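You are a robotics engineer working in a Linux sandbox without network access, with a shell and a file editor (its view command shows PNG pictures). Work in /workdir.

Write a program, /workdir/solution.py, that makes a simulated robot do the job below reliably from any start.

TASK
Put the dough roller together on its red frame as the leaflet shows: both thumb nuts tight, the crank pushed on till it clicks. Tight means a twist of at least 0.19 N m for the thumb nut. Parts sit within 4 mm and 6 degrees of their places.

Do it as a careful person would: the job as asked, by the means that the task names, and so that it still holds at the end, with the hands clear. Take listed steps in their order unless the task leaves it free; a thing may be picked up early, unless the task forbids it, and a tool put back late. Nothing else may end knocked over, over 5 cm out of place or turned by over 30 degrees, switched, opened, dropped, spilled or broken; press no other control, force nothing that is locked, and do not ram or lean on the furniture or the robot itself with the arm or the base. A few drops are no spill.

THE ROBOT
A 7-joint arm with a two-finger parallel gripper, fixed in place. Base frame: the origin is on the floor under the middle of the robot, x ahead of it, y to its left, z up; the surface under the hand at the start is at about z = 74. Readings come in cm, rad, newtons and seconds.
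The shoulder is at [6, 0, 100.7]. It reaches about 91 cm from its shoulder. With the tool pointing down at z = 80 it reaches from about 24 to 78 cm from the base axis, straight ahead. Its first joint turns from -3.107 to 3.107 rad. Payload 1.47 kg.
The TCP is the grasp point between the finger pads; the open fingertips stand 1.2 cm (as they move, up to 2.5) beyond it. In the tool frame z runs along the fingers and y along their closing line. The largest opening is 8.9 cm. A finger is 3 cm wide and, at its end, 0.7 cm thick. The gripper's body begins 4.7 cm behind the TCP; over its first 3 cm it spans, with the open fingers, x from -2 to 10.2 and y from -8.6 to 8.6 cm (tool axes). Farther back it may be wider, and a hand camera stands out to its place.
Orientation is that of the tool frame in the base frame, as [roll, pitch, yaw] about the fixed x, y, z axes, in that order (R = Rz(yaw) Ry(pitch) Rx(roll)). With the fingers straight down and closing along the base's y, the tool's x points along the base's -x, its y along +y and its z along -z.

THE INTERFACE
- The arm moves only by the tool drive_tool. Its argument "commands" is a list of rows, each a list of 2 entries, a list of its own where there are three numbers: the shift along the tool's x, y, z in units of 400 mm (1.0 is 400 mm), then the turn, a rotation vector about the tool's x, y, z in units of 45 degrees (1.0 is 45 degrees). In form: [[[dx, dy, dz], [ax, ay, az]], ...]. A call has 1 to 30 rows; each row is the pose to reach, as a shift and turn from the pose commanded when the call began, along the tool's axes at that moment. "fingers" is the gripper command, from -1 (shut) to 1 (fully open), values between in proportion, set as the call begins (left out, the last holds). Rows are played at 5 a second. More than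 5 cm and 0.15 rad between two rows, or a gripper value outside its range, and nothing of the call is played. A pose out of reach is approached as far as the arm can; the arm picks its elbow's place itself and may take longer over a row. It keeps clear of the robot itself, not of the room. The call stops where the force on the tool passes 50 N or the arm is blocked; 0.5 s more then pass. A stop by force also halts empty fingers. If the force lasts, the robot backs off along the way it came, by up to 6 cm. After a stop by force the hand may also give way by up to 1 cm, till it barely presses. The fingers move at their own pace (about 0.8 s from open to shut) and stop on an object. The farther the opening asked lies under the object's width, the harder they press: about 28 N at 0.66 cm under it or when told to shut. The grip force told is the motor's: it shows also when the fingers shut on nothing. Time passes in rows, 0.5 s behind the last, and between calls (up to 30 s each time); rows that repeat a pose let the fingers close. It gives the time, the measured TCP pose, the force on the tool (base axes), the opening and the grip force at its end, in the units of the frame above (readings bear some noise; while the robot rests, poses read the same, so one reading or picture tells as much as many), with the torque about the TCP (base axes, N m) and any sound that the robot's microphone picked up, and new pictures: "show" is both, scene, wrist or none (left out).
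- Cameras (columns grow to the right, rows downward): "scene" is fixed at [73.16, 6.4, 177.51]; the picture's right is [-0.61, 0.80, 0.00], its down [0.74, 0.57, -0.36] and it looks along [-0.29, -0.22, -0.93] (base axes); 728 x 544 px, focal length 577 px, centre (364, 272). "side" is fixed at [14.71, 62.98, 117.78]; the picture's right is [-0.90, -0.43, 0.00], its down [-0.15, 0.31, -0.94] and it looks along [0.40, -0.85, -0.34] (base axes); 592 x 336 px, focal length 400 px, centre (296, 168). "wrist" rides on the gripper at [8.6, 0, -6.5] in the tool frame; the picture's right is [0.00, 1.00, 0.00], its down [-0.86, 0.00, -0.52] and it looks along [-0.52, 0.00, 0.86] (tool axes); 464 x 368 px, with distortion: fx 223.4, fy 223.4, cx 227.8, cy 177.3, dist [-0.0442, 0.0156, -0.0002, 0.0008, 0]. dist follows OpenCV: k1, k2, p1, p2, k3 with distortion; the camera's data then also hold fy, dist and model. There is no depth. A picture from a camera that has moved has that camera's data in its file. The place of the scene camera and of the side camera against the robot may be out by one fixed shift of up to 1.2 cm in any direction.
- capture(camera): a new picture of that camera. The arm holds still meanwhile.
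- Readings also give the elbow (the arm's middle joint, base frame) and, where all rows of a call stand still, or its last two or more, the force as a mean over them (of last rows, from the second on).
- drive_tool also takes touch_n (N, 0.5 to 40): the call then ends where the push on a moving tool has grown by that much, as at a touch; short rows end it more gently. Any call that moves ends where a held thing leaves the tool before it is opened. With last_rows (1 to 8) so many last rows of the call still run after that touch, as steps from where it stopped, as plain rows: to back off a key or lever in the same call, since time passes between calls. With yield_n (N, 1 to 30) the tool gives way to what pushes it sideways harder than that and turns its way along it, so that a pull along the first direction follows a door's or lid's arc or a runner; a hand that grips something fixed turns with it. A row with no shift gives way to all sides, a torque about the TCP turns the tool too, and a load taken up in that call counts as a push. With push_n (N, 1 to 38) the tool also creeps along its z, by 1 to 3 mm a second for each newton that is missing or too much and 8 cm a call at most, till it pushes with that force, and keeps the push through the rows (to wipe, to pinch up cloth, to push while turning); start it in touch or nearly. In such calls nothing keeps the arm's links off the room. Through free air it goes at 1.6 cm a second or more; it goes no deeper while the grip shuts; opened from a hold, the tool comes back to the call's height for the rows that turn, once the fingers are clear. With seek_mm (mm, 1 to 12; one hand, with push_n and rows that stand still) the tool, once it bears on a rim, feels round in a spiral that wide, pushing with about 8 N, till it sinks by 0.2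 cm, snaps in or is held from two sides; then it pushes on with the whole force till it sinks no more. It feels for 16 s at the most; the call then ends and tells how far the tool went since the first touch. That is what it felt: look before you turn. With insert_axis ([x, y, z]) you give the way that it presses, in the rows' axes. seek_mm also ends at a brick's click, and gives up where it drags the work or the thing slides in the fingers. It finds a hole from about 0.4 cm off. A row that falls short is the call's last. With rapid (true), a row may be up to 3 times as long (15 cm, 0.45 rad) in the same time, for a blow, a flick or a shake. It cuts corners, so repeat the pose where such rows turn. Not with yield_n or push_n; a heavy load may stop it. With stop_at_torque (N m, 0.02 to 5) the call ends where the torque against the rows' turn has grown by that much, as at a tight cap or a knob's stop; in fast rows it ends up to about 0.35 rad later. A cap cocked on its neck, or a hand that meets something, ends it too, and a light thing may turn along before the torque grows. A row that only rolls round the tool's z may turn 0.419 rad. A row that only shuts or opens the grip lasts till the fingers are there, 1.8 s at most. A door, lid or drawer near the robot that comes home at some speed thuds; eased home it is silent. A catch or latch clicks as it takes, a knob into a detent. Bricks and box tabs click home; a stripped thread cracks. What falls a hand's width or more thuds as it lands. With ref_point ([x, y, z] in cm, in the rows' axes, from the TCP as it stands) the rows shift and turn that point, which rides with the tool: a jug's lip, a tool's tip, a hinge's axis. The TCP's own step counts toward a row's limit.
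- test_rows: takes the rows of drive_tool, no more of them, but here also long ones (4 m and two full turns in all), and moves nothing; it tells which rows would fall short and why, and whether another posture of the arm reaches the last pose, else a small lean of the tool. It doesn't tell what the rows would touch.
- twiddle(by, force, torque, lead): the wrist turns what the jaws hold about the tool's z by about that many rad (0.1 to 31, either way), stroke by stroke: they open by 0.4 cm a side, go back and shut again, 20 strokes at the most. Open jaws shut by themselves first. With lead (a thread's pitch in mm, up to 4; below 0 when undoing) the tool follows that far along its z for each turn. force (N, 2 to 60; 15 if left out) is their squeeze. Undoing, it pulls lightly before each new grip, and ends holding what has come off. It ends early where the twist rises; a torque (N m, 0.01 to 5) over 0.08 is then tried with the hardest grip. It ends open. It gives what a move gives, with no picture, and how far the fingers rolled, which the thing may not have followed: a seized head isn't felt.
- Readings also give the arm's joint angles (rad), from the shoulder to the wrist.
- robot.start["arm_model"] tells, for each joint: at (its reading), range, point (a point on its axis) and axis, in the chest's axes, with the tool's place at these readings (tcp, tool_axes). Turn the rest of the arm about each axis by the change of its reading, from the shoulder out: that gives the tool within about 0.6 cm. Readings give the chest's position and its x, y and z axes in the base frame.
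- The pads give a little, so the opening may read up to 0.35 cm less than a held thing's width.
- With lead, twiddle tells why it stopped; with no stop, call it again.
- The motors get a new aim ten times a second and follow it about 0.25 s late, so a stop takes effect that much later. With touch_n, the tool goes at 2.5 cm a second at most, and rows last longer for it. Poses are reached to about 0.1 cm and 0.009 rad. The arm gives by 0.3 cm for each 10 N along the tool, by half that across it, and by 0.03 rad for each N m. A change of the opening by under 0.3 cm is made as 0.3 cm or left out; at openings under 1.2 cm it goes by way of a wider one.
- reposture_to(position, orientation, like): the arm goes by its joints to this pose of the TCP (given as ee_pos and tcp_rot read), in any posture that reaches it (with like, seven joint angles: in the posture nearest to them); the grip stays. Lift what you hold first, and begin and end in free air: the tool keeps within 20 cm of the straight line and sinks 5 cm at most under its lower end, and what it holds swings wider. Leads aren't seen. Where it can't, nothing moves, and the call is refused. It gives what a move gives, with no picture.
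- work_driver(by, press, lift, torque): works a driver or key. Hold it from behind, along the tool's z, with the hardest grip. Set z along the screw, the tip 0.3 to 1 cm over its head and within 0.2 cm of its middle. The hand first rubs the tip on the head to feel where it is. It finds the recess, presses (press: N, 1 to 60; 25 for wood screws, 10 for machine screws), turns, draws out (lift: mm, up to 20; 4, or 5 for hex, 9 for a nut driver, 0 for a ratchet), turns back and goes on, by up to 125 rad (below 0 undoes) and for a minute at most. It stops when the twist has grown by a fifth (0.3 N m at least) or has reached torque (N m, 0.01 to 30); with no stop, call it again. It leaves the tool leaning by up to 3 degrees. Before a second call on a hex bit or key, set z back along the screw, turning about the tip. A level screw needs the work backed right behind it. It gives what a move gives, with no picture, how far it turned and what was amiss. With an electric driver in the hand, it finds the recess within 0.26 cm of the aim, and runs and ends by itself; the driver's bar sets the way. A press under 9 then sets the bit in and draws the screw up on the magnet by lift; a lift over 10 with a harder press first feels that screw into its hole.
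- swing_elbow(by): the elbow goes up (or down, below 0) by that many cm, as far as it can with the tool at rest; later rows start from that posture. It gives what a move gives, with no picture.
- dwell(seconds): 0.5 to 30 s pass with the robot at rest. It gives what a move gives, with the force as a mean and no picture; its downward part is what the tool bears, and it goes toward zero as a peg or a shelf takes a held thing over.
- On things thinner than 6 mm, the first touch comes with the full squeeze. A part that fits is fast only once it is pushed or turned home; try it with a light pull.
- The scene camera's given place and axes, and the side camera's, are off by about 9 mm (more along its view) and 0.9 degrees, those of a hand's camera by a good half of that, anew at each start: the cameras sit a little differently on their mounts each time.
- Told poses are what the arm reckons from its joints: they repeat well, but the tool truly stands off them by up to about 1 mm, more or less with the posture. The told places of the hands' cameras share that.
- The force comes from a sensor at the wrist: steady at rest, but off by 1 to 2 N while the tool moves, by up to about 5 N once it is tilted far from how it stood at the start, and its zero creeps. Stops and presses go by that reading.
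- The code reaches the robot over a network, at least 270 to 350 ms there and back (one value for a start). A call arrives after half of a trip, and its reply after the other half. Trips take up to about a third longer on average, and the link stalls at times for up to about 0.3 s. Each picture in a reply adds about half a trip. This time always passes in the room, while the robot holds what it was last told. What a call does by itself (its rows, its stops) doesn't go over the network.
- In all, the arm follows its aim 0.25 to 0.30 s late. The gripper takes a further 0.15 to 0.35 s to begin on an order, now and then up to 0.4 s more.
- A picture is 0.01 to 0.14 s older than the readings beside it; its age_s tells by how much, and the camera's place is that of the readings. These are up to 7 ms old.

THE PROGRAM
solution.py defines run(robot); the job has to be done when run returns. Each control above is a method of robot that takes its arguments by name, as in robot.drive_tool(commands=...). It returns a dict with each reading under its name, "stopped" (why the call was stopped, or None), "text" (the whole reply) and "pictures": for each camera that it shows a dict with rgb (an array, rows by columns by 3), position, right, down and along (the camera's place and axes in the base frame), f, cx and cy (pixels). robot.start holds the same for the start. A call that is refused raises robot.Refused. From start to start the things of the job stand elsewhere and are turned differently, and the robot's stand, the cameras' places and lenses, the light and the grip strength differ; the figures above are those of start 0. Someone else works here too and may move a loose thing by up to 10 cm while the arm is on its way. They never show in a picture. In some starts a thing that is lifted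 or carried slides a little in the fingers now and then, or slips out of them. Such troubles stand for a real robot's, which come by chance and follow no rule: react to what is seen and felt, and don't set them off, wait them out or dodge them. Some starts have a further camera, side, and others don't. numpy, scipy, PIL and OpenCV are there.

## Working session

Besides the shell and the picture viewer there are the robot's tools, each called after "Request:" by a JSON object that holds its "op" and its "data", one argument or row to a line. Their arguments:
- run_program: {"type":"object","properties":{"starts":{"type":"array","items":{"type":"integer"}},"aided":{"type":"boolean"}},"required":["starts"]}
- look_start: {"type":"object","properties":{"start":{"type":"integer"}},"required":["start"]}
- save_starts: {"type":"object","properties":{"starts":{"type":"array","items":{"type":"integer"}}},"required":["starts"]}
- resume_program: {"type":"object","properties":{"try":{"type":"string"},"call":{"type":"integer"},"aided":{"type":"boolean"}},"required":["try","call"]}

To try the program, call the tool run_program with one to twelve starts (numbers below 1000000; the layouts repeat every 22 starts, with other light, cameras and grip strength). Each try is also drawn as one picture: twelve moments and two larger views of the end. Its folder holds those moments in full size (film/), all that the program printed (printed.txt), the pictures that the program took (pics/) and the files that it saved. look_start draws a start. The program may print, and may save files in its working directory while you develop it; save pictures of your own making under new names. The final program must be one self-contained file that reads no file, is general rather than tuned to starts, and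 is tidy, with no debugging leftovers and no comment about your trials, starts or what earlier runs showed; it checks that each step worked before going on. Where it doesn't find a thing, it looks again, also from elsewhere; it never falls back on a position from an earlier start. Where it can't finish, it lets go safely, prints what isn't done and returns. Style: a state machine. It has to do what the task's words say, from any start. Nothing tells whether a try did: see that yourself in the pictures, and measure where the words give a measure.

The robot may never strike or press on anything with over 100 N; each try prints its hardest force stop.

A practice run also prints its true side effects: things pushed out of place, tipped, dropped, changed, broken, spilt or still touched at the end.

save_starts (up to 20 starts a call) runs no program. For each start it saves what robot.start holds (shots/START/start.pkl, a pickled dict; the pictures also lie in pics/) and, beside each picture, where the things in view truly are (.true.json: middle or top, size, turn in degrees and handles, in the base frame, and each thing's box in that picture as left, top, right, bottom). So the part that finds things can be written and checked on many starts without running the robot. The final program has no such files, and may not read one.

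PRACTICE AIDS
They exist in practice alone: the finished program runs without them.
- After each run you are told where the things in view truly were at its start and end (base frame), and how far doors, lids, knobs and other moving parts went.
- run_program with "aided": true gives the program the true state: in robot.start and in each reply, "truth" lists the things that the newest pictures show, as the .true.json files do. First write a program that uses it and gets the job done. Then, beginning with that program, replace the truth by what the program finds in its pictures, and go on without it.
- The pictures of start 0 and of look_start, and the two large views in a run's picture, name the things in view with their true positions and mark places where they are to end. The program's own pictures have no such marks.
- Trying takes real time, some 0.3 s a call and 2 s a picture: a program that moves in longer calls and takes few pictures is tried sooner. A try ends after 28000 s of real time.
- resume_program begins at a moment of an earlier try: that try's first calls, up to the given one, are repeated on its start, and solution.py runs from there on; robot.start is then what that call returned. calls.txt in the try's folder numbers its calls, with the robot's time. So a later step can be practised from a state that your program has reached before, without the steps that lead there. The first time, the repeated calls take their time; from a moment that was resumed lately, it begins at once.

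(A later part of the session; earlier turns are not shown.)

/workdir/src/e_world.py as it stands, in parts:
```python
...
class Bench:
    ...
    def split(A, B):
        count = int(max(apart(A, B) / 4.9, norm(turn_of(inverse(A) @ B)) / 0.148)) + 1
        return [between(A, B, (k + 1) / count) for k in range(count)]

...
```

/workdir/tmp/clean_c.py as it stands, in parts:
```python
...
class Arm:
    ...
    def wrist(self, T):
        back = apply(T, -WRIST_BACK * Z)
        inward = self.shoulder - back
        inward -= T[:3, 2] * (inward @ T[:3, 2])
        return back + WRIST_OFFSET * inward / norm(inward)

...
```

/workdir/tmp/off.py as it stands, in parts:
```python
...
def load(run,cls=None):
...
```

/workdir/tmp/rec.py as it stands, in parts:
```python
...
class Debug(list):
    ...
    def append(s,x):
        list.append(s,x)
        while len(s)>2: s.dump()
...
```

```bash
cd /workdir && grep -nE "#" solution.py | cut -c1-150 | head -40; echo; grep -nE "print\(|open\(|pickle|truth|aided|sleep|import " solution.py; echo; grep -niE "start [0-9]|trial|earlier|debug|todo|practice" solution.py; sed -n 1,16p solution.py; tail -4 solution.py; cp solution.py tmp/clean_d.py; cp -r src tmp/src_d
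```

```text
14:# ---------------------------------------------------------------- poses (4 x 4 matrices)
80:# ---------------------------------------------------------------- shapes
197:# ---------------------------------------------------------------- the things of the job
198:# The frame's x runs from its label to its back and its y along the rollers, toward the gears.
204:NUT_TORQUE, NUT_LEAD = 0.3, 1.25  # N m, mm
416:# ---------------------------------------------------------------- the hand and the arm
456:# ---------------------------------------------------------------- seeing
763:# ---------------------------------------------------------------- moving
952:# ---------------------------------------------------------------- what is where
1120:# ---------------------------------------------------------------- finding things
1122:SEARCH_PLACES = ((-16, -38), (12, -40), (13, -8), (-16, -8), (-14, 24), (12, 24))  # in the frame's axes
1437:# ---------------------------------------------------------------- taking and putting down
1779:# ---------------------------------------------------------------- fitting the parts
2056:# ---------------------------------------------------------------- the job
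2061:    MOST_STATES, MOST_SETBACKS, MOST_MOVES = 600, 12, 12  # the last two for each step

2:import copy
3:import itertools
5:import cv2
6:import numpy as np
7:from scipy.spatial.transform import Rotation
2078:                print("setback:", setback)
2207:                print("setback:", setback)
2209:        print("Not done: " + ", ".join(undone) if undone else "The dough roller is put together.")

"""Assembles the dough roller on its red frame. Lengths are in cm, angles in rad, forces in N."""
import copy
import itertools

import cv2
import numpy as np
from scipy.spatial.transform import Rotation

TABLE = 74.0
X, Y, Z = np.eye(3)
DEG = np.pi / 180


# ---------------------------------------------------------------- poses (4 x 4 matrices)

def pose(position=(0, 0, 0), turn=(0, 0, 0)):

def run(robot):
    job = Job(robot)
    job.run(job.survey)
```

Request:
{"op": "run_program", "data": {
  "starts": [115,116,117,118,119,120,121,122,123,124,125,126]
}}

```text
start 115: the program ran to its end; ended at 942 s after 251 calls; force stops 0; side effects: none; picture: runs/031_start115/film.png
truly, at the start (base frame, cm): brass bearing block middle [59.1, -40.2, 74.9], turned -179.0 degrees; brass bearing block middle [69.3, -39.4, 74.9], turned -13.0 degrees; spacer block middle [38.1, -35.8, 75.7], turned 100.0 degrees; spacer block middle [42.0, -23.3, 75.7], turned 87.0 degrees; top block middle [47.4, -12.3, 75.2], turned -3.0 degrees; top block middle [59.5, -27.3, 75.2], turned -141.0 degrees; long-axled roller middle [47.2, 9.1, 76.4], turned 18.0 degrees; short-axled roller middle [53.5, 12.1, 76.4], turned 18.0 degrees; feed board middle [73.6, -3.2, 74.5], turned -141.0 degrees; feed board middle [73.7, -17.6, 74.5], turned -84.0 degrees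; top plate middle [68.5, 11.9, 74.5], turned -81.0 degrees; crank middle [74.0, -29.3, 74.9], turned 8.0 degrees; thumb nut middle [62.8, -49.1, 74.7], turned -160.0 degrees; thumb nut middle [47.7, -38.6, 74.7], turned 179.0 degrees; roller rest middle [50.5, 10.7, 75.0], turned -72.0 degrees; chilled dough ball middle [56.7, 36.4, 75.6], turned -108.0 degrees
truly, at the end (base frame, cm): brass bearing block middle [60.9, -20.1, 80.1], turned -90.0 degrees; brass bearing block middle [60.8, -6.8, 80.1], turned 90.0 degrees; spacer block middle [60.8, -6.8, 82.7], turned 90.0 degrees; spacer block middle [60.8, -20.0, 82.7], turned 90.0 degrees; top block middle [60.8, -20.1, 85.7], turned 90.0 degrees; long-axled roller middle [60.9, -13.7, 80.9], turned -180.0 degrees; short-axled roller middle [60.8, -12.9, 84.4], turned 0.0 degrees; feed board middle [56.4, -13.4, 81.9], turned -90.0 degrees; feed board middle [65.2, -13.4, 81.9], turned -90.0 degrees; top plate middle [60.8, -13.4, 87.4], turned -90.0 degrees; crank middle [60.9, -24.3, 78.7], turned 16.0 degrees; thumb nut middle [58.8, -6.9, 88.7], turned -152.0 degrees; thumb nut middle [62.8, -20.1, 88.7], turned 173.0 degrees; roller rest middle [49.8, 10.5, 75.0], turned -73.0 degrees
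The dough roller is put together.

start 116: the program ran to its end; ended at 920 s after 241 calls; force stops 0; side effects: none; picture: runs/031_start116/film.png
truly, at the start (base frame, cm): brass bearing block middle [38.0, -2.7, 74.9], turned 75.0 degrees; brass bearing block middle [33.5, -12.7, 74.9], turned 174.0 degrees; spacer block middle [41.6, -17.3, 75.7], turned -86.0 degrees; spacer block middle [44.7, -26.6, 75.7], turned -58.0 degrees; top block middle [53.2, -38.3, 75.2], turned 129.0 degrees; top block middle [78.2, -23.6, 75.2], turned 120.0 degrees; long-axled roller middle [44.3, 21.8, 76.4], turned -32.0 degrees; short-axled roller middle [50.7, 18.9, 76.4], turned -32.0 degrees; feed board middle [70.4, 8.9, 74.5], turned 3.0 degrees; feed board middle [64.6, -8.9, 74.5], turned -164.0 degrees; top plate middle [69.8, 31.4, 74.5], turned -36.0 degrees; crank middle [66.7, -22.0, 74.9], turned 16.0 degrees; thumb nut middle [75.6, -30.4, 74.7], turned -74.0 degrees; thumb nut middle [59.9, -30.7, 74.7], turned -138.0 degrees
truly, at the end (base frame, cm): brass bearing block middle [55.8, 8.1, 80.1], turned 90.0 degrees; brass bearing block middle [55.8, -5.1, 80.1], turned -90.0 degrees; spacer block middle [55.8, -5.1, 82.7], turned -90.0 degrees; spacer block middle [55.8, 8.1, 82.7], turned -90.0 degrees; top block middle [55.8, -5.1, 85.7], turned 90.0 degrees; top block middle [55.8, 8.1, 85.7], turned -90.0 degrees; long-axled roller middle [55.8, 1.2, 80.9], turned 180.0 degrees; short-axled roller middle [55.8, 2.0, 84.4], turned 0.0 degrees; feed board middle [60.2, 1.5, 81.9], turned -90.0 degrees; feed board middle [51.4, 1.6, 81.9], turned -90.0 degrees; top plate middle [55.9, 1.5, 87.4], turned 90.0 degrees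; crank middle [55.8, -9.3, 78.7], turned 168.0 degrees; thumb nut middle [53.8, 8.1, 88.7], turned -79.0 degrees; thumb nut middle [57.8, -5.1, 88.7], turned -151.0 degrees; roller rest middle [47.4, 20.4, 75.0], turned -122.0 degrees
The dough roller is put together.

start 117: the program ran to its end; ended at 1081 s after 273 calls; force stops 0; side effects: none; picture: runs/031_start117/film.png
truly, at the start (base frame, cm): brass bearing block middle [69.2, -37.6, 74.9], turned 91.0 degrees; brass bearing block middle [58.4, 17.1, 74.9], turned 84.0 degrees; spacer block middle [46.6, -24.8, 75.7], turned -96.0 degrees; spacer block middle [58.4, -13.8, 75.7], turned 54.0 degrees; top block middle [48.0, -20.3, 75.2], turned -72.0 degrees; top block middle [53.0, -35.8, 75.2], turned -60.0 degrees; long-axled roller middle [42.0, 25.5, 76.4], turned -6.0 degrees; short-axled roller middle [49.0, 25.8, 76.4], turned -6.0 degrees; feed board middle [35.7, -0.8, 74.5], turned -43.0 degrees; feed board middle [72.6, -5.4, 74.5], turned 90.0 degrees; top plate middle [62.3, 34.3, 74.5], turned -47.0 degrees; crank middle [59.9, -21.0, 74.9], turned 27.0 degrees; thumb nut middle [73.0, -23.4, 74.7], turned 123.0 degrees; thumb nut middle [38.6, -9.9, 74.7], turned 144.0 degrees; roller rest middle [45.6, 25.6, 75.0], turned -96.0 degrees
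truly, at the end (base frame, cm): brass bearing block middle [55.8, 8.2, 80.1], turned -90.0 degrees; brass bearing block middle [55.8, -5.1, 80.1], turned 90.0 degrees; spacer block middle [55.8, -5.0, 82.7], turned -90.0 degrees; spacer block middle [55.8, 8.2, 82.7], turned 90.0 degrees; top block middle [55.8, -5.1, 85.7], turned -90.0 degrees; top block middle [55.8, 8.1, 85.7], turned -89.0 degrees; long-axled roller middle [55.8, 1.3, 80.9], turned -180.0 degrees; short-axled roller middle [55.8, 2.0, 84.4], turned 0.0 degrees; feed board middle [51.4, 1.6, 81.9], turned 90.0 degrees; feed board middle [60.2, 1.6, 81.9], turned -90.0 degrees; top plate middle [55.9, 1.5, 87.4], turned 90.0 degrees; crank middle [55.9, -9.3, 78.7], turned 178.0 degrees; thumb nut middle [53.8, 8.1, 88.7], turned 98.0 degrees; thumb nut middle [57.8, -5.1, 88.7], turned 125.0 degrees
setback: the part has left the fingers
setback: the part has left the fingers
The dough roller is put together.

start 118: the program ran to its end; ended at 914 s after 235 calls; force stops 0; side effects: none; picture: runs/031_start118/film.png
truly, at the start (base frame, cm): brass bearing block middle [47.2, -2.4, 74.9], turned -54.0 degrees; brass bearing block middle [75.0, -47.4, 74.9], turned -79.0 degrees; spacer block middle [60.5, -38.4, 75.7], turned 115.0 degrees; spacer block middle [72.1, -38.2, 75.7], turned 80.0 degrees; top block middle [59.9, -43.2, 75.2], turned 126.0 degrees; top block middle [34.5, -18.8, 75.2], turned -62.0 degrees; long-axled roller middle [47.6, 11.2, 76.4], turned 19.0 degrees; short-axled roller middle [53.9, 14.5, 76.4], turned 19.0 degrees; feed board middle [67.0, -2.4, 74.5], turned -76.0 degrees; feed board middle [68.3, -17.6, 74.5], turned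 -82.0 degrees; top plate middle [67.3, 14.3, 74.5], turned 105.0 degrees; crank middle [62.0, -30.3, 74.9], turned 22.0 degrees; thumb nut middle [52.2, -49.1, 74.7], turned -32.0 degrees; thumb nut middle [53.9, -30.0, 74.7], turned -84.0 degrees
truly, at the end (base frame, cm): brass bearing block middle [55.8, -20.1, 80.1], turned -90.0 degrees; brass bearing block middle [55.8, -6.9, 80.1], turned -90.0 degrees; spacer block middle [55.8, -20.1, 82.7], turned 90.0 degrees; spacer block middle [55.8, -6.9, 82.7], turned 90.0 degrees; top block middle [55.8, -6.9, 85.7], turned 90.0 degrees; top block middle [55.8, -20.1, 85.7], turned -90.0 degrees; long-axled roller middle [55.8, -13.8, 80.9], turned -180.0 degrees; short-axled roller middle [55.8, -12.9, 84.4], turned 0.0 degrees; feed board middle [51.4, -13.4, 81.9], turned -90.0 degrees; feed board middle [60.2, -13.4, 81.9], turned 91.0 degrees; top plate middle [55.8, -13.5, 87.4], turned -90.0 degrees; crank middle [55.9, -24.3, 78.7], turned 35.0 degrees; thumb nut middle [53.8, -6.9, 88.7], turned -28.0 degrees; thumb nut middle [57.8, -20.1, 88.7], turned -80.0 degrees
The dough roller is put together.

start 119: the program ran to its end; ended at 941 s after 249 calls; force stops 0; side effects: none; picture: runs/031_start119/film.png
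truly, at the start (base frame, cm): brass bearing block middle [44.9, -16.5, 74.9], turned 43.0 degrees; brass bearing block middle [45.9, -25.8, 74.9], turned 50.0 degrees; spacer block middle [74.0, -26.6, 75.7], turned -10.0 degrees; spacer block middle [56.1, -32.2, 75.7], turned 70.0 degrees; top block middle [54.7, -24.7, 75.2], turned -14.0 degrees; top block middle [74.9, -35.4, 75.2], turned 167.0 degrees; long-axled roller middle [52.8, 17.2, 76.4], turned 11.0 degrees; short-axled roller middle [59.5, 19.4, 76.4], turned 11.0 degrees; feed board middle [74.3, -3.8, 74.5], turned -52.0 degrees; feed board middle [41.4, -3.5, 74.5], turned 139.0 degrees; top plate middle [73.8, 17.2, 74.5], turned 13.0 degrees; crank middle [66.4, -31.2, 74.9], turned -5.0 degrees; thumb nut middle [69.9, -43.5, 74.7], turned 143.0 degrees; thumb nut middle [72.0, -15.8, 74.7], turned -162.0 degrees
truly, at the end (base frame, cm): brass bearing block middle [60.8, -15.1, 80.1], turned 90.0 degrees; brass bearing block middle [60.8, -1.8, 80.1], turned 90.0 degrees; spacer block middle [60.8, -1.8, 82.7], turned 90.0 degrees; spacer block middle [60.8, -15.1, 82.7], turned 90.0 degrees; top block middle [60.8, -15.1, 85.7], turned 90.0 degrees; top block middle [60.8, -1.8, 85.7], turned -90.0 degrees; long-axled roller middle [60.8, -8.7, 80.9], turned 180.0 degrees; short-axled roller middle [60.7, -7.9, 84.4], turned 0.0 degrees; feed board middle [65.2, -8.4, 81.9], turned 90.0 degrees; feed board middle [56.4, -8.4, 81.9], turned -90.0 degrees; top plate middle [60.8, -8.5, 87.4], turned 90.0 degrees; crank middle [60.8, -19.3, 78.7], turned 2.0 degrees; thumb nut middle [58.8, -1.9, 88.7], turned 135.0 degrees; thumb nut middle [62.8, -15.1, 88.7], turned 172.0 degrees
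The dough roller is put together.

start 120: the program ran to its end; ended at 892 s after 231 calls; force stops 0; side effects: none; picture: runs/031_start120/film.png
truly, at the start (base frame, cm): brass bearing block middle [57.5, -24.8, 74.9], turned -34.0 degrees; brass bearing block middle [68.3, -12.5, 74.9], turned 124.0 degrees; spacer block middle [61.8, -51.3, 75.7], turned 177.0 degrees; spacer block middle [74.8, -39.9, 75.7], turned -8.0 degrees; top block middle [49.8, -23.4, 75.2], turned -87.0 degrees; top block middle [42.4, -12.7, 75.2], turned -56.0 degrees; long-axled roller middle [50.5, 15.0, 76.4], turned 21.0 degrees; short-axled roller middle [56.7, 18.4, 76.4], turned 21.0 degrees; feed board middle [67.3, -1.6, 74.5], turned -86.0 degrees; feed board middle [53.9, -36.4, 74.5], turned -37.0 degrees; top plate middle [70.6, 19.6, 74.5], turned -83.0 degrees; crank middle [71.7, -19.4, 74.9], turned 6.0 degrees; thumb nut middle [63.7, -21.5, 74.7], turned -17.0 degrees; thumb nut middle [67.6, -31.9, 74.7], turned -15.0 degrees; roller rest middle [53.7, 16.8, 75.0], turned -69.0 degrees
truly, at the end (base frame, cm): brass bearing block middle [55.8, -15.1, 80.1], turned -90.0 degrees; brass bearing block middle [55.8, -1.8, 80.1], turned 90.0 degrees; spacer block middle [55.8, -15.1, 82.7], turned -90.0 degrees; spacer block middle [55.8, -1.8, 82.7], turned 90.0 degrees; top block middle [55.8, -1.9, 85.7], turned -90.0 degrees; top block middle [55.8, -15.1, 85.7], turned -90.0 degrees; long-axled roller middle [55.8, -8.7, 80.9], turned -180.0 degrees; short-axled roller middle [55.7, -7.9, 84.4], turned 0.0 degrees; feed board middle [60.2, -8.4, 81.9], turned -89.0 degrees; feed board middle [51.4, -8.4, 81.9], turned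 90.0 degrees; top plate middle [55.8, -8.4, 87.4], turned -90.0 degrees; crank middle [55.9, -19.3, 78.7], turned 121.0 degrees; thumb nut middle [57.8, -15.1, 88.7], turned -45.0 degrees; thumb nut middle [53.8, -1.9, 88.7], turned -20.0 degrees
The dough roller is put together.

start 121: the program ran to its end; ended at 1061 s after 283 calls; force stops 0; side effects: none; picture: runs/031_start121/film.png
truly, at the start (base frame, cm): brass bearing block middle [74.1, -32.8, 74.9], turned -67.0 degrees; brass bearing block middle [58.0, -50.0, 74.9], turned -90.0 degrees; spacer block middle [38.2, -8.4, 75.7], turned 142.0 degrees; spacer block middle [36.3, -31.2, 75.7], turned 157.0 degrees; top block middle [42.3, -34.4, 75.2], turned -108.0 degrees; top block middle [66.7, -43.6, 75.2], turned -12.0 degrees; long-axled roller middle [49.4, 9.0, 76.4], turned -3.0 degrees; short-axled roller middle [56.4, 9.6, 76.4], turned -3.0 degrees; feed board middle [70.5, -9.2, 74.5], turned -175.0 degrees; feed board middle [70.0, -21.1, 74.5], turned 42.0 degrees; top plate middle [69.4, 10.8, 74.5], turned 119.0 degrees; crank middle [63.7, -32.3, 74.9], turned -15.0 degrees; thumb nut middle [53.9, -38.6, 74.7], turned -83.0 degrees; thumb nut middle [66.7, -55.4, 74.7], turned -156.0 degrees; roller rest middle [53.0, 9.3, 75.0], turned -93.0 degrees
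truly, at the end (base frame, cm): brass bearing block middle [55.8, -6.8, 80.1], turned -90.0 degrees; brass bearing block middle [55.8, -20.0, 80.1], turned -90.0 degrees; spacer block middle [55.8, -20.1, 82.7], turned 90.0 degrees; spacer block middle [55.8, -6.8, 82.7], turned -90.0 degrees; top block middle [55.8, -20.1, 85.7], turned -90.0 degrees; top block middle [55.8, -6.8, 85.7], turned 90.0 degrees; long-axled roller middle [55.8, -13.7, 80.9], turned 180.0 degrees; short-axled roller middle [55.8, -12.9, 84.4], turned 0.0 degrees; feed board middle [51.4, -13.4, 81.9], turned -90.0 degrees; feed board middle [60.2, -13.4, 81.9], turned -90.0 degrees; top plate middle [55.8, -13.4, 87.4], turned -90.0 degrees; crank middle [55.8, -24.3, 78.7], turned 1.0 degrees; thumb nut middle [57.8, -20.1, 88.7], turned -79.0 degrees; thumb nut middle [53.8, -6.9, 88.7], turned 149.0 degrees; roller rest middle [52.8, 9.3, 75.0], turned -93.0 degrees
setback: the spacer block does not go in
setback: the part has left the fingers
The dough roller is put together.

start 122: the program ran to its end; ended at 898 s after 232 calls; force stops 0; side effects: none; picture: runs/031_start122/film.png
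truly, at the start (base frame, cm): brass bearing block middle [46.6, 3.2, 74.9], turned -107.0 degrees; brass bearing block middle [46.0, -8.4, 74.9], turned -31.0 degrees; spacer block middle [59.5, -11.5, 75.7], turned -105.0 degrees; spacer block middle [53.5, -41.2, 75.7], turned -159.0 degrees; top block middle [42.2, -2.8, 75.2], turned 20.0 degrees; top block middle [71.7, -15.3, 75.2], turned -46.0 degrees; long-axled roller middle [40.5, 29.3, 76.4], turned -27.0 degrees; short-axled roller middle [47.2, 27.0, 76.4], turned -27.0 degrees; feed board middle [70.9, 0.6, 74.5], turned -113.0 degrees; feed board middle [69.5, -26.7, 74.5], turned 101.0 degrees; top plate middle [64.9, 22.4, 74.5], turned 113.0 degrees; crank middle [59.1, -17.5, 74.9], turned 4.0 degrees; thumb nut middle [64.7, -10.3, 74.7], turned 177.0 degrees; thumb nut middle [49.3, -33.7, 74.7], turned 114.0 degrees; roller rest middle [43.9, 28.1, 75.0], turned -117.0 degrees; chilled dough ball middle [51.7, 51.4, 75.6], turned -108.0 degrees
truly, at the end (base frame, cm): brass bearing block middle [55.8, -5.1, 80.1], turned -90.0 degrees; brass bearing block middle [55.8, 8.2, 80.1], turned 90.0 degrees; spacer block middle [55.8, -5.1, 82.7], turned -90.0 degrees; spacer block middle [55.8, 8.2, 82.7], turned -90.0 degrees; top block middle [55.8, -5.1, 85.7], turned 90.0 degrees; top block middle [55.8, 8.1, 85.7], turned -90.0 degrees; long-axled roller middle [55.9, 1.3, 80.9], turned -180.0 degrees; short-axled roller middle [55.8, 2.1, 84.4], turned 0.0 degrees; feed board middle [51.4, 1.6, 81.9], turned -90.0 degrees; feed board middle [60.2, 1.6, 81.9], turned 90.0 degrees; top plate middle [55.8, 1.6, 87.4], turned -90.0 degrees; crank middle [55.9, -9.3, 78.7], turned 9.0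 degrees; thumb nut middle [53.8, 8.1, 88.7], turned 155.0 degrees; thumb nut middle [57.8, -5.1, 88.7], turned 121.0 degrees
The dough roller is put together.

start 123: the program ran to its end; ended at 889 s after 226 calls; force stops 0; side effects: none; picture: runs/031_start123/film.png
truly, at the start (base frame, cm): brass bearing block middle [67.6, 4.6, 74.9], turned 163.0 degrees; brass bearing block middle [54.1, -18.5, 74.9], turned 157.0 degrees; spacer block middle [41.7, 1.1, 75.7], turned 53.0 degrees; spacer block middle [42.9, -11.3, 75.7], turned -153.0 degrees; top block middle [67.2, -10.7, 75.2], turned 51.0 degrees; top block middle [44.0, -16.7, 75.2], turned 136.0 degrees; long-axled roller middle [38.3, 22.8, 76.4], turned -7.0 degrees; short-axled roller middle [45.4, 22.9, 76.4], turned -7.0 degrees; feed board middle [68.3, 16.1, 74.5], turned -1.0 degrees; feed board middle [72.0, -30.9, 74.5], turned -130.0 degrees; top plate middle [68.6, 30.4, 74.5], turned -127.0 degrees; crank middle [66.3, -17.1, 74.9], turned -1.0 degrees; thumb nut middle [61.7, -25.6, 74.7], turned 122.0 degrees; thumb nut middle [37.0, 0.2, 74.7], turned 96.0 degrees; roller rest middle [42.0, 22.8, 75.0], turned -97.0 degrees
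truly, at the end (base frame, cm): brass bearing block middle [55.8, 8.2, 80.1], turned 90.0 degrees; brass bearing block middle [55.8, -5.1, 80.1], turned 90.0 degrees; spacer block middle [55.8, -5.0, 82.7], turned 90.0 degrees; spacer block middle [55.8, 8.2, 82.7], turned -90.0 degrees; top block middle [55.8, -5.1, 85.7], turned 90.0 degrees; long-axled roller middle [55.9, 1.3, 80.9], turned 180.0 degrees; short-axled roller middle [55.8, 2.1, 84.4], turned 0.0 degrees; feed board middle [51.4, 1.6, 81.9], turned -90.0 degrees; feed board middle [60.1, 1.6, 81.9], turned 90.0 degrees; top plate middle [55.8, 1.6, 87.4], turned -90.0 degrees; crank middle [55.9, -9.3, 78.7], turned 2.0 degrees; thumb nut middle [53.8, 8.1, 88.7], turned 109.0 degrees; thumb nut middle [57.8, -5.1, 88.7], turned 58.0 degrees; roller rest middle [41.9, 22.8, 75.0], turned -97.0 degrees
setback: the arm was held up on its way
The dough roller is put together.

start 124: the program ran to its end; ended at 973 s after 255 calls; force stops 0; side effects: none; picture: runs/031_start124/film.png
truly, at the start (base frame, cm): brass bearing block middle [65.3, -39.9, 74.9], turned -167.0 degrees; brass bearing block middle [72.9, -49.5, 74.9], turned 117.0 degrees; spacer block middle [75.4, -41.4, 75.7], turned 6.0 degrees; spacer block middle [52.3, -41.4, 75.7], turned -74.0 degrees; top block middle [64.7, -19.2, 75.2], turned -19.0 degrees; top block middle [44.4, -20.1, 75.2], turned 37.0 degrees; long-axled roller middle [40.9, 12.3, 76.4], turned -23.0 degrees; short-axled roller middle [47.8, 10.5, 76.4], turned -23.0 degrees; feed board middle [67.9, -3.9, 74.5], turned 142.0 degrees; feed board middle [70.8, -21.0, 74.5], turned -90.0 degrees; top plate middle [64.2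, 15.5, 74.5], turned -77.0 degrees; crank middle [59.9, -27.7, 74.9], turned 11.0 degrees; thumb nut middle [49.8, -50.1, 74.7], turned -85.0 degrees; thumb nut middle [40.0, -28.1, 74.7], turned -149.0 degrees
truly, at the end (base frame, cm): brass bearing block middle [55.9, -20.1, 80.1], turned -90.0 degrees; spacer block middle [55.8, -6.8, 82.7], turned -90.0 degrees; spacer block middle [55.9, -20.0, 82.7], turned -90.0 degrees; top block middle [55.8, -6.8, 85.7], turned 90.0 degrees; top block middle [55.8, -20.1, 85.7], turned 90.0 degrees; long-axled roller middle [55.9, -13.7, 80.9], turned -180.0 degrees; short-axled roller middle [55.8, -12.9, 84.4], turned 0.0 degrees; feed board middle [51.4, -13.4, 81.9], turned -90.0 degrees; feed board middle [60.2, -13.4, 81.9], turned -89.0 degrees; top plate middle [55.9, -13.4, 87.4], turned -90.0 degrees; crank middle [55.9, -24.3, 78.7], turned 139.0 degrees; thumb nut middle [53.8, -6.9, 88.7], turned -78.0 degrees; thumb nut middle [57.8, -20.1, 88.7], turned -147.0 degrees; roller rest middle [44.4, 11.4, 75.0], turned -113.0 degrees
The dough roller is put together.

start 125: the program ran to its end; ended at 944 s after 235 calls; force stops 0; side effects: none; picture: runs/031_start125/film.png
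truly, at the start (base frame, cm): brass bearing block middle [51.1, 16.7, 74.9], turned -96.0 degrees; brass bearing block middle [73.9, -10.9, 74.9], turned 129.0 degrees; spacer block middle [62.9, -14.4, 75.7], turned -20.0 degrees; spacer block middle [79.6, -23.5, 75.7], turned 175.0 degrees; top block middle [33.0, -21.3, 75.2], turned 53.0 degrees; top block middle [58.9, -15.0, 75.2], turned 178.0 degrees; long-axled roller middle [45.2, 30.6, 76.4], turned -30.0 degrees; short-axled roller middle [51.8, 28.0, 76.4], turned -30.0 degrees; feed board middle [70.8, 19.5, 74.5], turned -63.0 degrees; feed board middle [42.9, -13.1, 74.5], turned -21.0 degrees; top plate middle [70.3, 30.4, 74.5], turned -2.0 degrees; crank middle [67.6, -20.6, 74.9], turned -2.0 degrees; thumb nut middle [67.8, 5.2, 74.7], turned 49.0 degrees; thumb nut middle [62.9, -32.3, 74.7], turned -33.0 degrees
truly, at the end (base frame, cm): brass bearing block middle [55.8, -5.1, 80.1], turned -89.0 degrees; brass bearing block middle [55.8, 8.2, 80.1], turned -90.0 degrees; spacer block middle [55.8, -5.0, 82.7], turned -90.0 degrees; spacer block middle [55.8, 8.2, 82.7], turned -90.0 degrees; top block middle [55.8, -5.1, 85.7], turned 90.0 degrees; top block middle [55.8, 8.2, 85.7], turned -90.0 degrees; long-axled roller middle [55.8, 1.3, 80.9], turned -180.0 degrees; short-axled roller middle [55.7, 2.1, 84.4], turned 0.0 degrees; feed board middle [60.1, 1.6, 81.9], turned -90.0 degrees; feed board middle [51.4, 1.6, 81.9], turned 90.0 degrees; top plate middle [55.8, 1.5, 87.4], turned 90.0 degrees; crank middle [55.9, -9.3, 78.7], turned 1.0 degrees; thumb nut middle [57.8, -5.1, 88.7], turned 3.0 degrees; thumb nut middle [53.8, 8.1, 88.7], turned -45.0 degrees
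setback: the part has left the fingers
The dough roller is put together.

start 126: the program ran to its end; ended at 2515 s after 407 calls; force stops 0; side effects: none; picture: runs/031_start126/film.png
truly, at the start (base frame, cm): brass bearing block middle [34.9, 35.6, 74.9], turned 61.0 degrees; brass bearing block middle [67.0, 3.4, 74.9], turned 91.0 degrees; spacer block middle [67.1, 42.6, 75.7], turned 65.0 degrees; spacer block middle [48.9, 26.6, 75.7], turned -5.0 degrees; top block middle [60.1, 21.0, 75.2], turned 4.0 degrees; top block middle [63.6, 51.2, 75.2], turned 78.0 degrees; long-axled roller middle [25.4, 54.3, 76.4], turned 19.0 degrees; short-axled roller middle [31.7, 57.5, 76.4], turned 19.0 degrees; feed board middle [51.6, 54.5, 74.5], turned -158.0 degrees; feed board middle [76.7, 13.0, 74.5], turned -155.0 degrees; top plate middle [40.3, 63.3, 74.5], turned -49.0 degrees; crank middle [73.0, 37.1, 74.9], turned 32.0 degrees; thumb nut middle [62.8, 26.0, 74.7], turned -78.0 degrees; thumb nut middle [86.7, 26.8, 74.7], turned 58.0 degrees; roller rest middle [28.6, 56.0, 75.0], turned -71.0 degrees
truly, at the end (base frame, cm): brass bearing block middle [47.9, 45.2, 80.1], turned 135.0 degrees; brass bearing block middle [57.2, 35.9, 80.1], turned 135.0 degrees; spacer block middle [47.9, 45.2, 82.7], turned 135.0 degrees; spacer block middle [57.2, 35.9, 82.7], turned -45.0 degrees; top block middle [57.2, 35.8, 85.7], turned -45.0 degrees; top block middle [47.9, 45.2, 85.7], turned -44.0 degrees; long-axled roller middle [52.9, 40.2, 80.9], turned 45.0 degrees; short-axled roller middle [52.2, 40.9, 84.4], turned 45.0 degrees; feed board middle [51.6, 54.5, 74.5], turned -158.0 degrees; feed board middle [49.4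, 37.4, 81.9], turned 136.0 degrees; top plate middle [40.3, 63.3, 74.5], turned -49.0 degrees; crank middle [73.0, 37.1, 74.9], turned 32.0 degrees; thumb nut middle [62.8, 26.0, 74.7], turned -78.0 degrees; thumb nut middle [86.7, 26.8, 74.7], turned 58.0 degrees; roller rest middle [28.2, 55.8, 75.0], turned -69.0 degrees; chilled dough ball middle [18.9, 77.1, 75.6], turned -22.0 degrees
setback: the part has left the fingers
setback: the part has left the fingers
setback: the spacer block does not go in
setback: the spacer block does not go in
setback: the spacer block does not go in
setback: the part has left the fingers
setback: the feed board does not sit right
setback: the feed board is not to be seen
setback: the feed board is not to be seen
setback: the fingers did not get hold of the feed board
setback: no free way
setback: no free way
setback: no free way
Not done: feed board, feed board, top plate, thumb nut, thumb nut, crank
```

```bash
cd /workdir; python3 - <<'E'
import json,glob,numpy as np
for f in sorted(glob.glob('/workdir/runs/031_start126/pics/*wrist.json')):
    n=int(f.split('/')[-1][:3])
    if n>215:
        d=json.load(open(f)); print(n,*np.array(d['position']).round(0).astype(int),end='; ')
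print(); print([f.split('/')[-1] for f in sorted(glob.glob('/workdir/runs/031_start126/pics/*scene.png'))])
E
```

```text
216 64 42 98; 223 55 44 102; 224 64 57 91; 227 65 58 86; 229 43 52 88; 233 32 52 90; 237 32 52 84; 239 54 51 98; 245 56 44 102; 246 34 52 102; 247 78 14 93; 251 78 14 87; 253 61 -6 81; 257 66 -4 100; 264 40 49 85; 272 43 52 84; 275 51 39 101; 276 63 30 101; 281 51 39 101; 282 63 30 101; 288 51 39 101; 289 63 30 101; 294 51 39 101; 295 63 30 101; 301 51 39 101; 302 63 30 101; 304 60 35 100; 305 48 49 101; 306 59 49 99; 308 44 45 95; 309 56 31 95; 310 62 34 99; 311 50 48 99; 312 63 31 99; 314 41 50 99; 315 25 69 96; 316 42 62 96; 317 62 28 109; 319 52 43 109; 320 59 33 99; 321 60 15 99; 322 41 37 99; 323 69 49 103; 324 75 33 100; 326 54 54 99; 327 29 62 99; 328 41 48 99; 329 12 54 99; 330 43 70 103; 332 55 58 100; 333 27 69 99; 334 80 6 101; 335 76 -11 99; 336 70 18 99; 337 89 24 103; 339 86 6 98; 340 77 34 97; 341 49 52 98; 342 46 42 96; 343 57 27 96; 344 61 35 98; 346 48 49 99; 347 63 41 97; 348 33 39 96; 349 31 34 95; 350 44 20 95; 351 43 16 93; 353 32 31 93; 354 50 38 97; 355 61 25 97; 356 34 30 97; 357 24 35 95; 358 38 23 95; 359 49 45 95; 361 34 56 95; 362 63 55 99; 363 51 61 100; 364 65 48 100; 365 63 49 97; 366 49 62 97; 368 76 43 100; 369 60 55 99; 370 56 41 95; 371 66 25 95; 372 59 24 93; 373 49 39 93; 374 19 60 98; 376 36 57 98; 377 12 44 98; 378 35 73 99; 379 33 73 98; 380 50 65 98; 381 52 68 100; 382 28 62 96; 383 19 60 96; 385 36 54 96; 386 40 47 95; 387 23 56 95; 388 78 14 97; 389 82 -3 97; 390 60 14 97; 391 80 7 95; 392 83 -2 98; 393 82 31 99; 395 78 21 95; 396 81 3 95; 397 90 16 100; 398 70 29 92; 399 80 23 99; 400 83 5 98; 401 78 16 93; 402 72 34 93; 403 60 38 97; 405 48 20 95; 406 37 35 95; 407 43 38 98; 408 54 23 98; 409 51 22 94; 410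 48 49 97; 411 29 32 93; 412 41 18 93; 413 41 22 95; 415 28 35 95; 416 60 23 96; 417 52 34 97; 418 38 47 97; 419 64 30 101; 425 52 45 99; 426 63 30 99; 427 64 38 95; 429 45 11 93; 430 36 28 93; 431 41 47 95; 432 54 34 95; 433 54 20 94; 434 47 44 97; 435 48 48 97; 436 62 36 96; 437 58 31 98; 439 46 45 98; 440 60 39 95; 441 45 18 95; 442 33 33 95; 443 53 22 95; 444 47 47 95; 445 41 25 95; 446 49 8 95; 447 60 26 95; 448 53 12 95; 450 48 36 95; 451 75 44 98; 452 73 30 98; 453 63 46 98; 454 56 41 96; 455 70 28 95; 456 71 32 95; 457 62 54 97; 458 47 42 97; 459 58 26 97; 460 59 53 97; 462 44 64 97; 463 48 70 102; 464 53 61 99; 465 37 70 99; 466 51 68 98; 467 47 42 96; 468 39 62 96; 
['000_scene.png', '265_scene.png']
```

View /workdir/runs/031_start126/film.png

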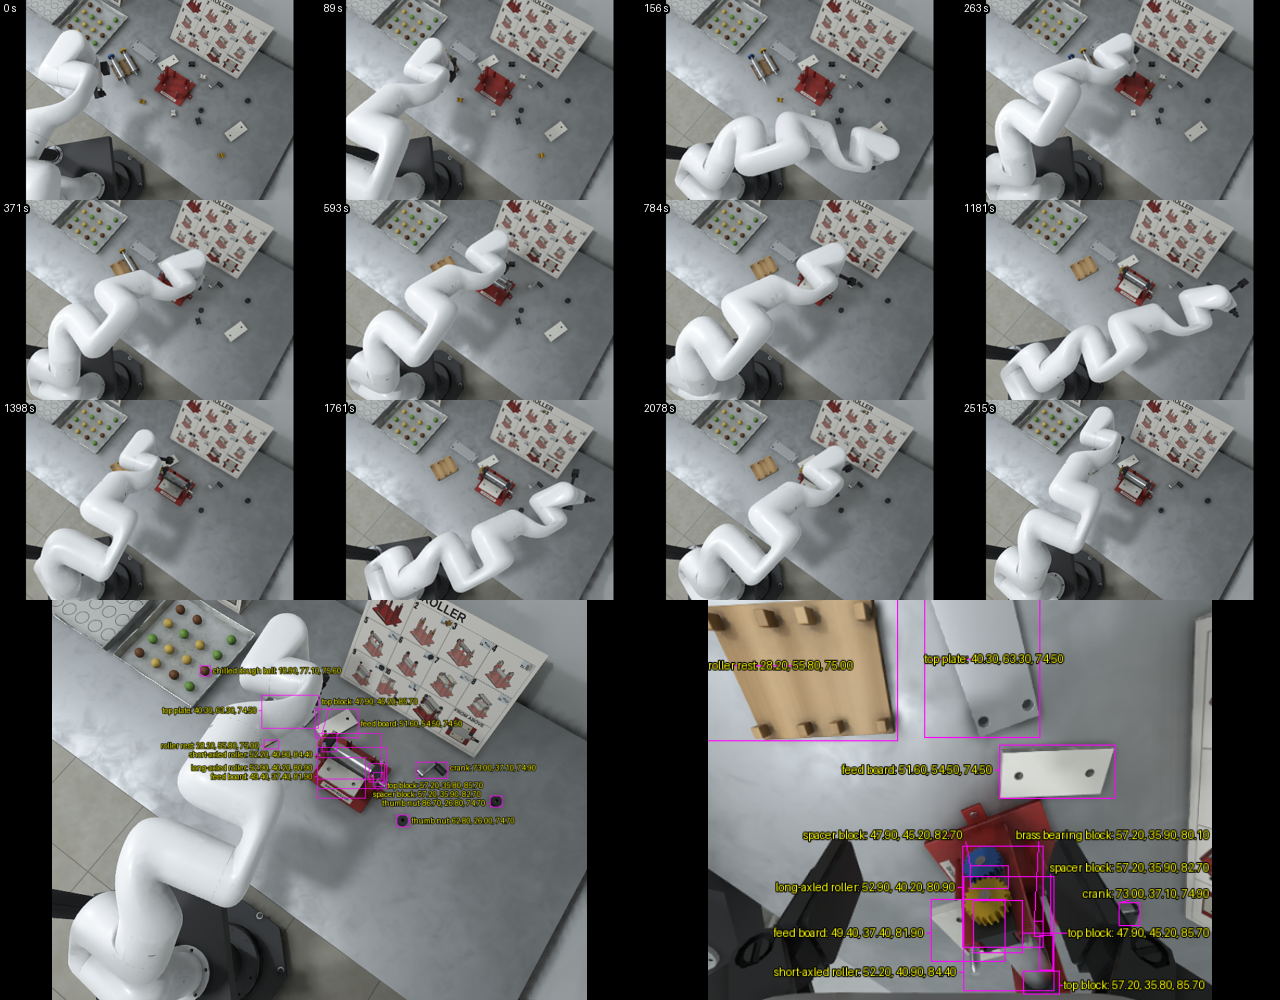

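```bash
cd /workdir && cmp solution.py runs/031_start115/solution.py && echo same_as_tested; timeout 60 python3 - <<'E'
import json,glob,cv2,numpy as np
ims=[]
for s,x0,y0,which in ((115,60.8,-13.4,3),(123,55.8,1.6,3),(124,55.8,-13.4,0)):
    c=[]
    for f in sorted(glob.glob(f'runs/031_start{s}/pics/*wrist.json')):
        p=np.array(json.load(open(f))['position'])
        if abs(p[0]-x0-4.2)<1 and abs(p[1]-y0+0.5)<0.4 and p[2]>99.5: c.append(f)
    print(s,[f[-14:-11] for f in c])
    f=c[0] if which==0 else c[-1]
    im=cv2.imread(f.replace('.json','.png')); cv2.putText(im,f'{s}:{f[-14:-11]}',(5,20),0,0.6,(0,255,255),2); ims.append(im)
cv2.imwrite('tmp/m.jpg',np.hstack(ims))
E
```

```text
same_as_tested
115 ['056', '100', '144']
123 ['041', '087', '131']
124 ['066', '120', '172']
```

View /workdir/tmp/m.jpg

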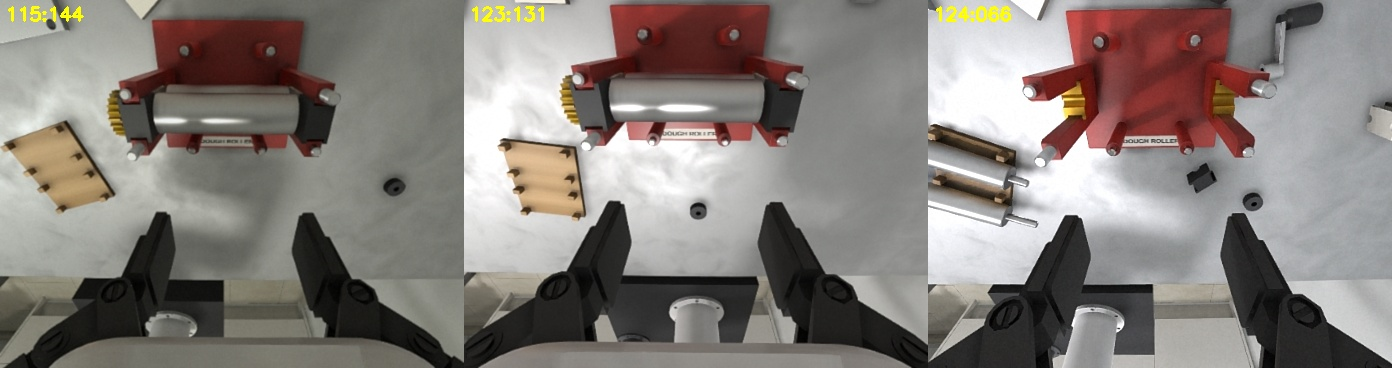

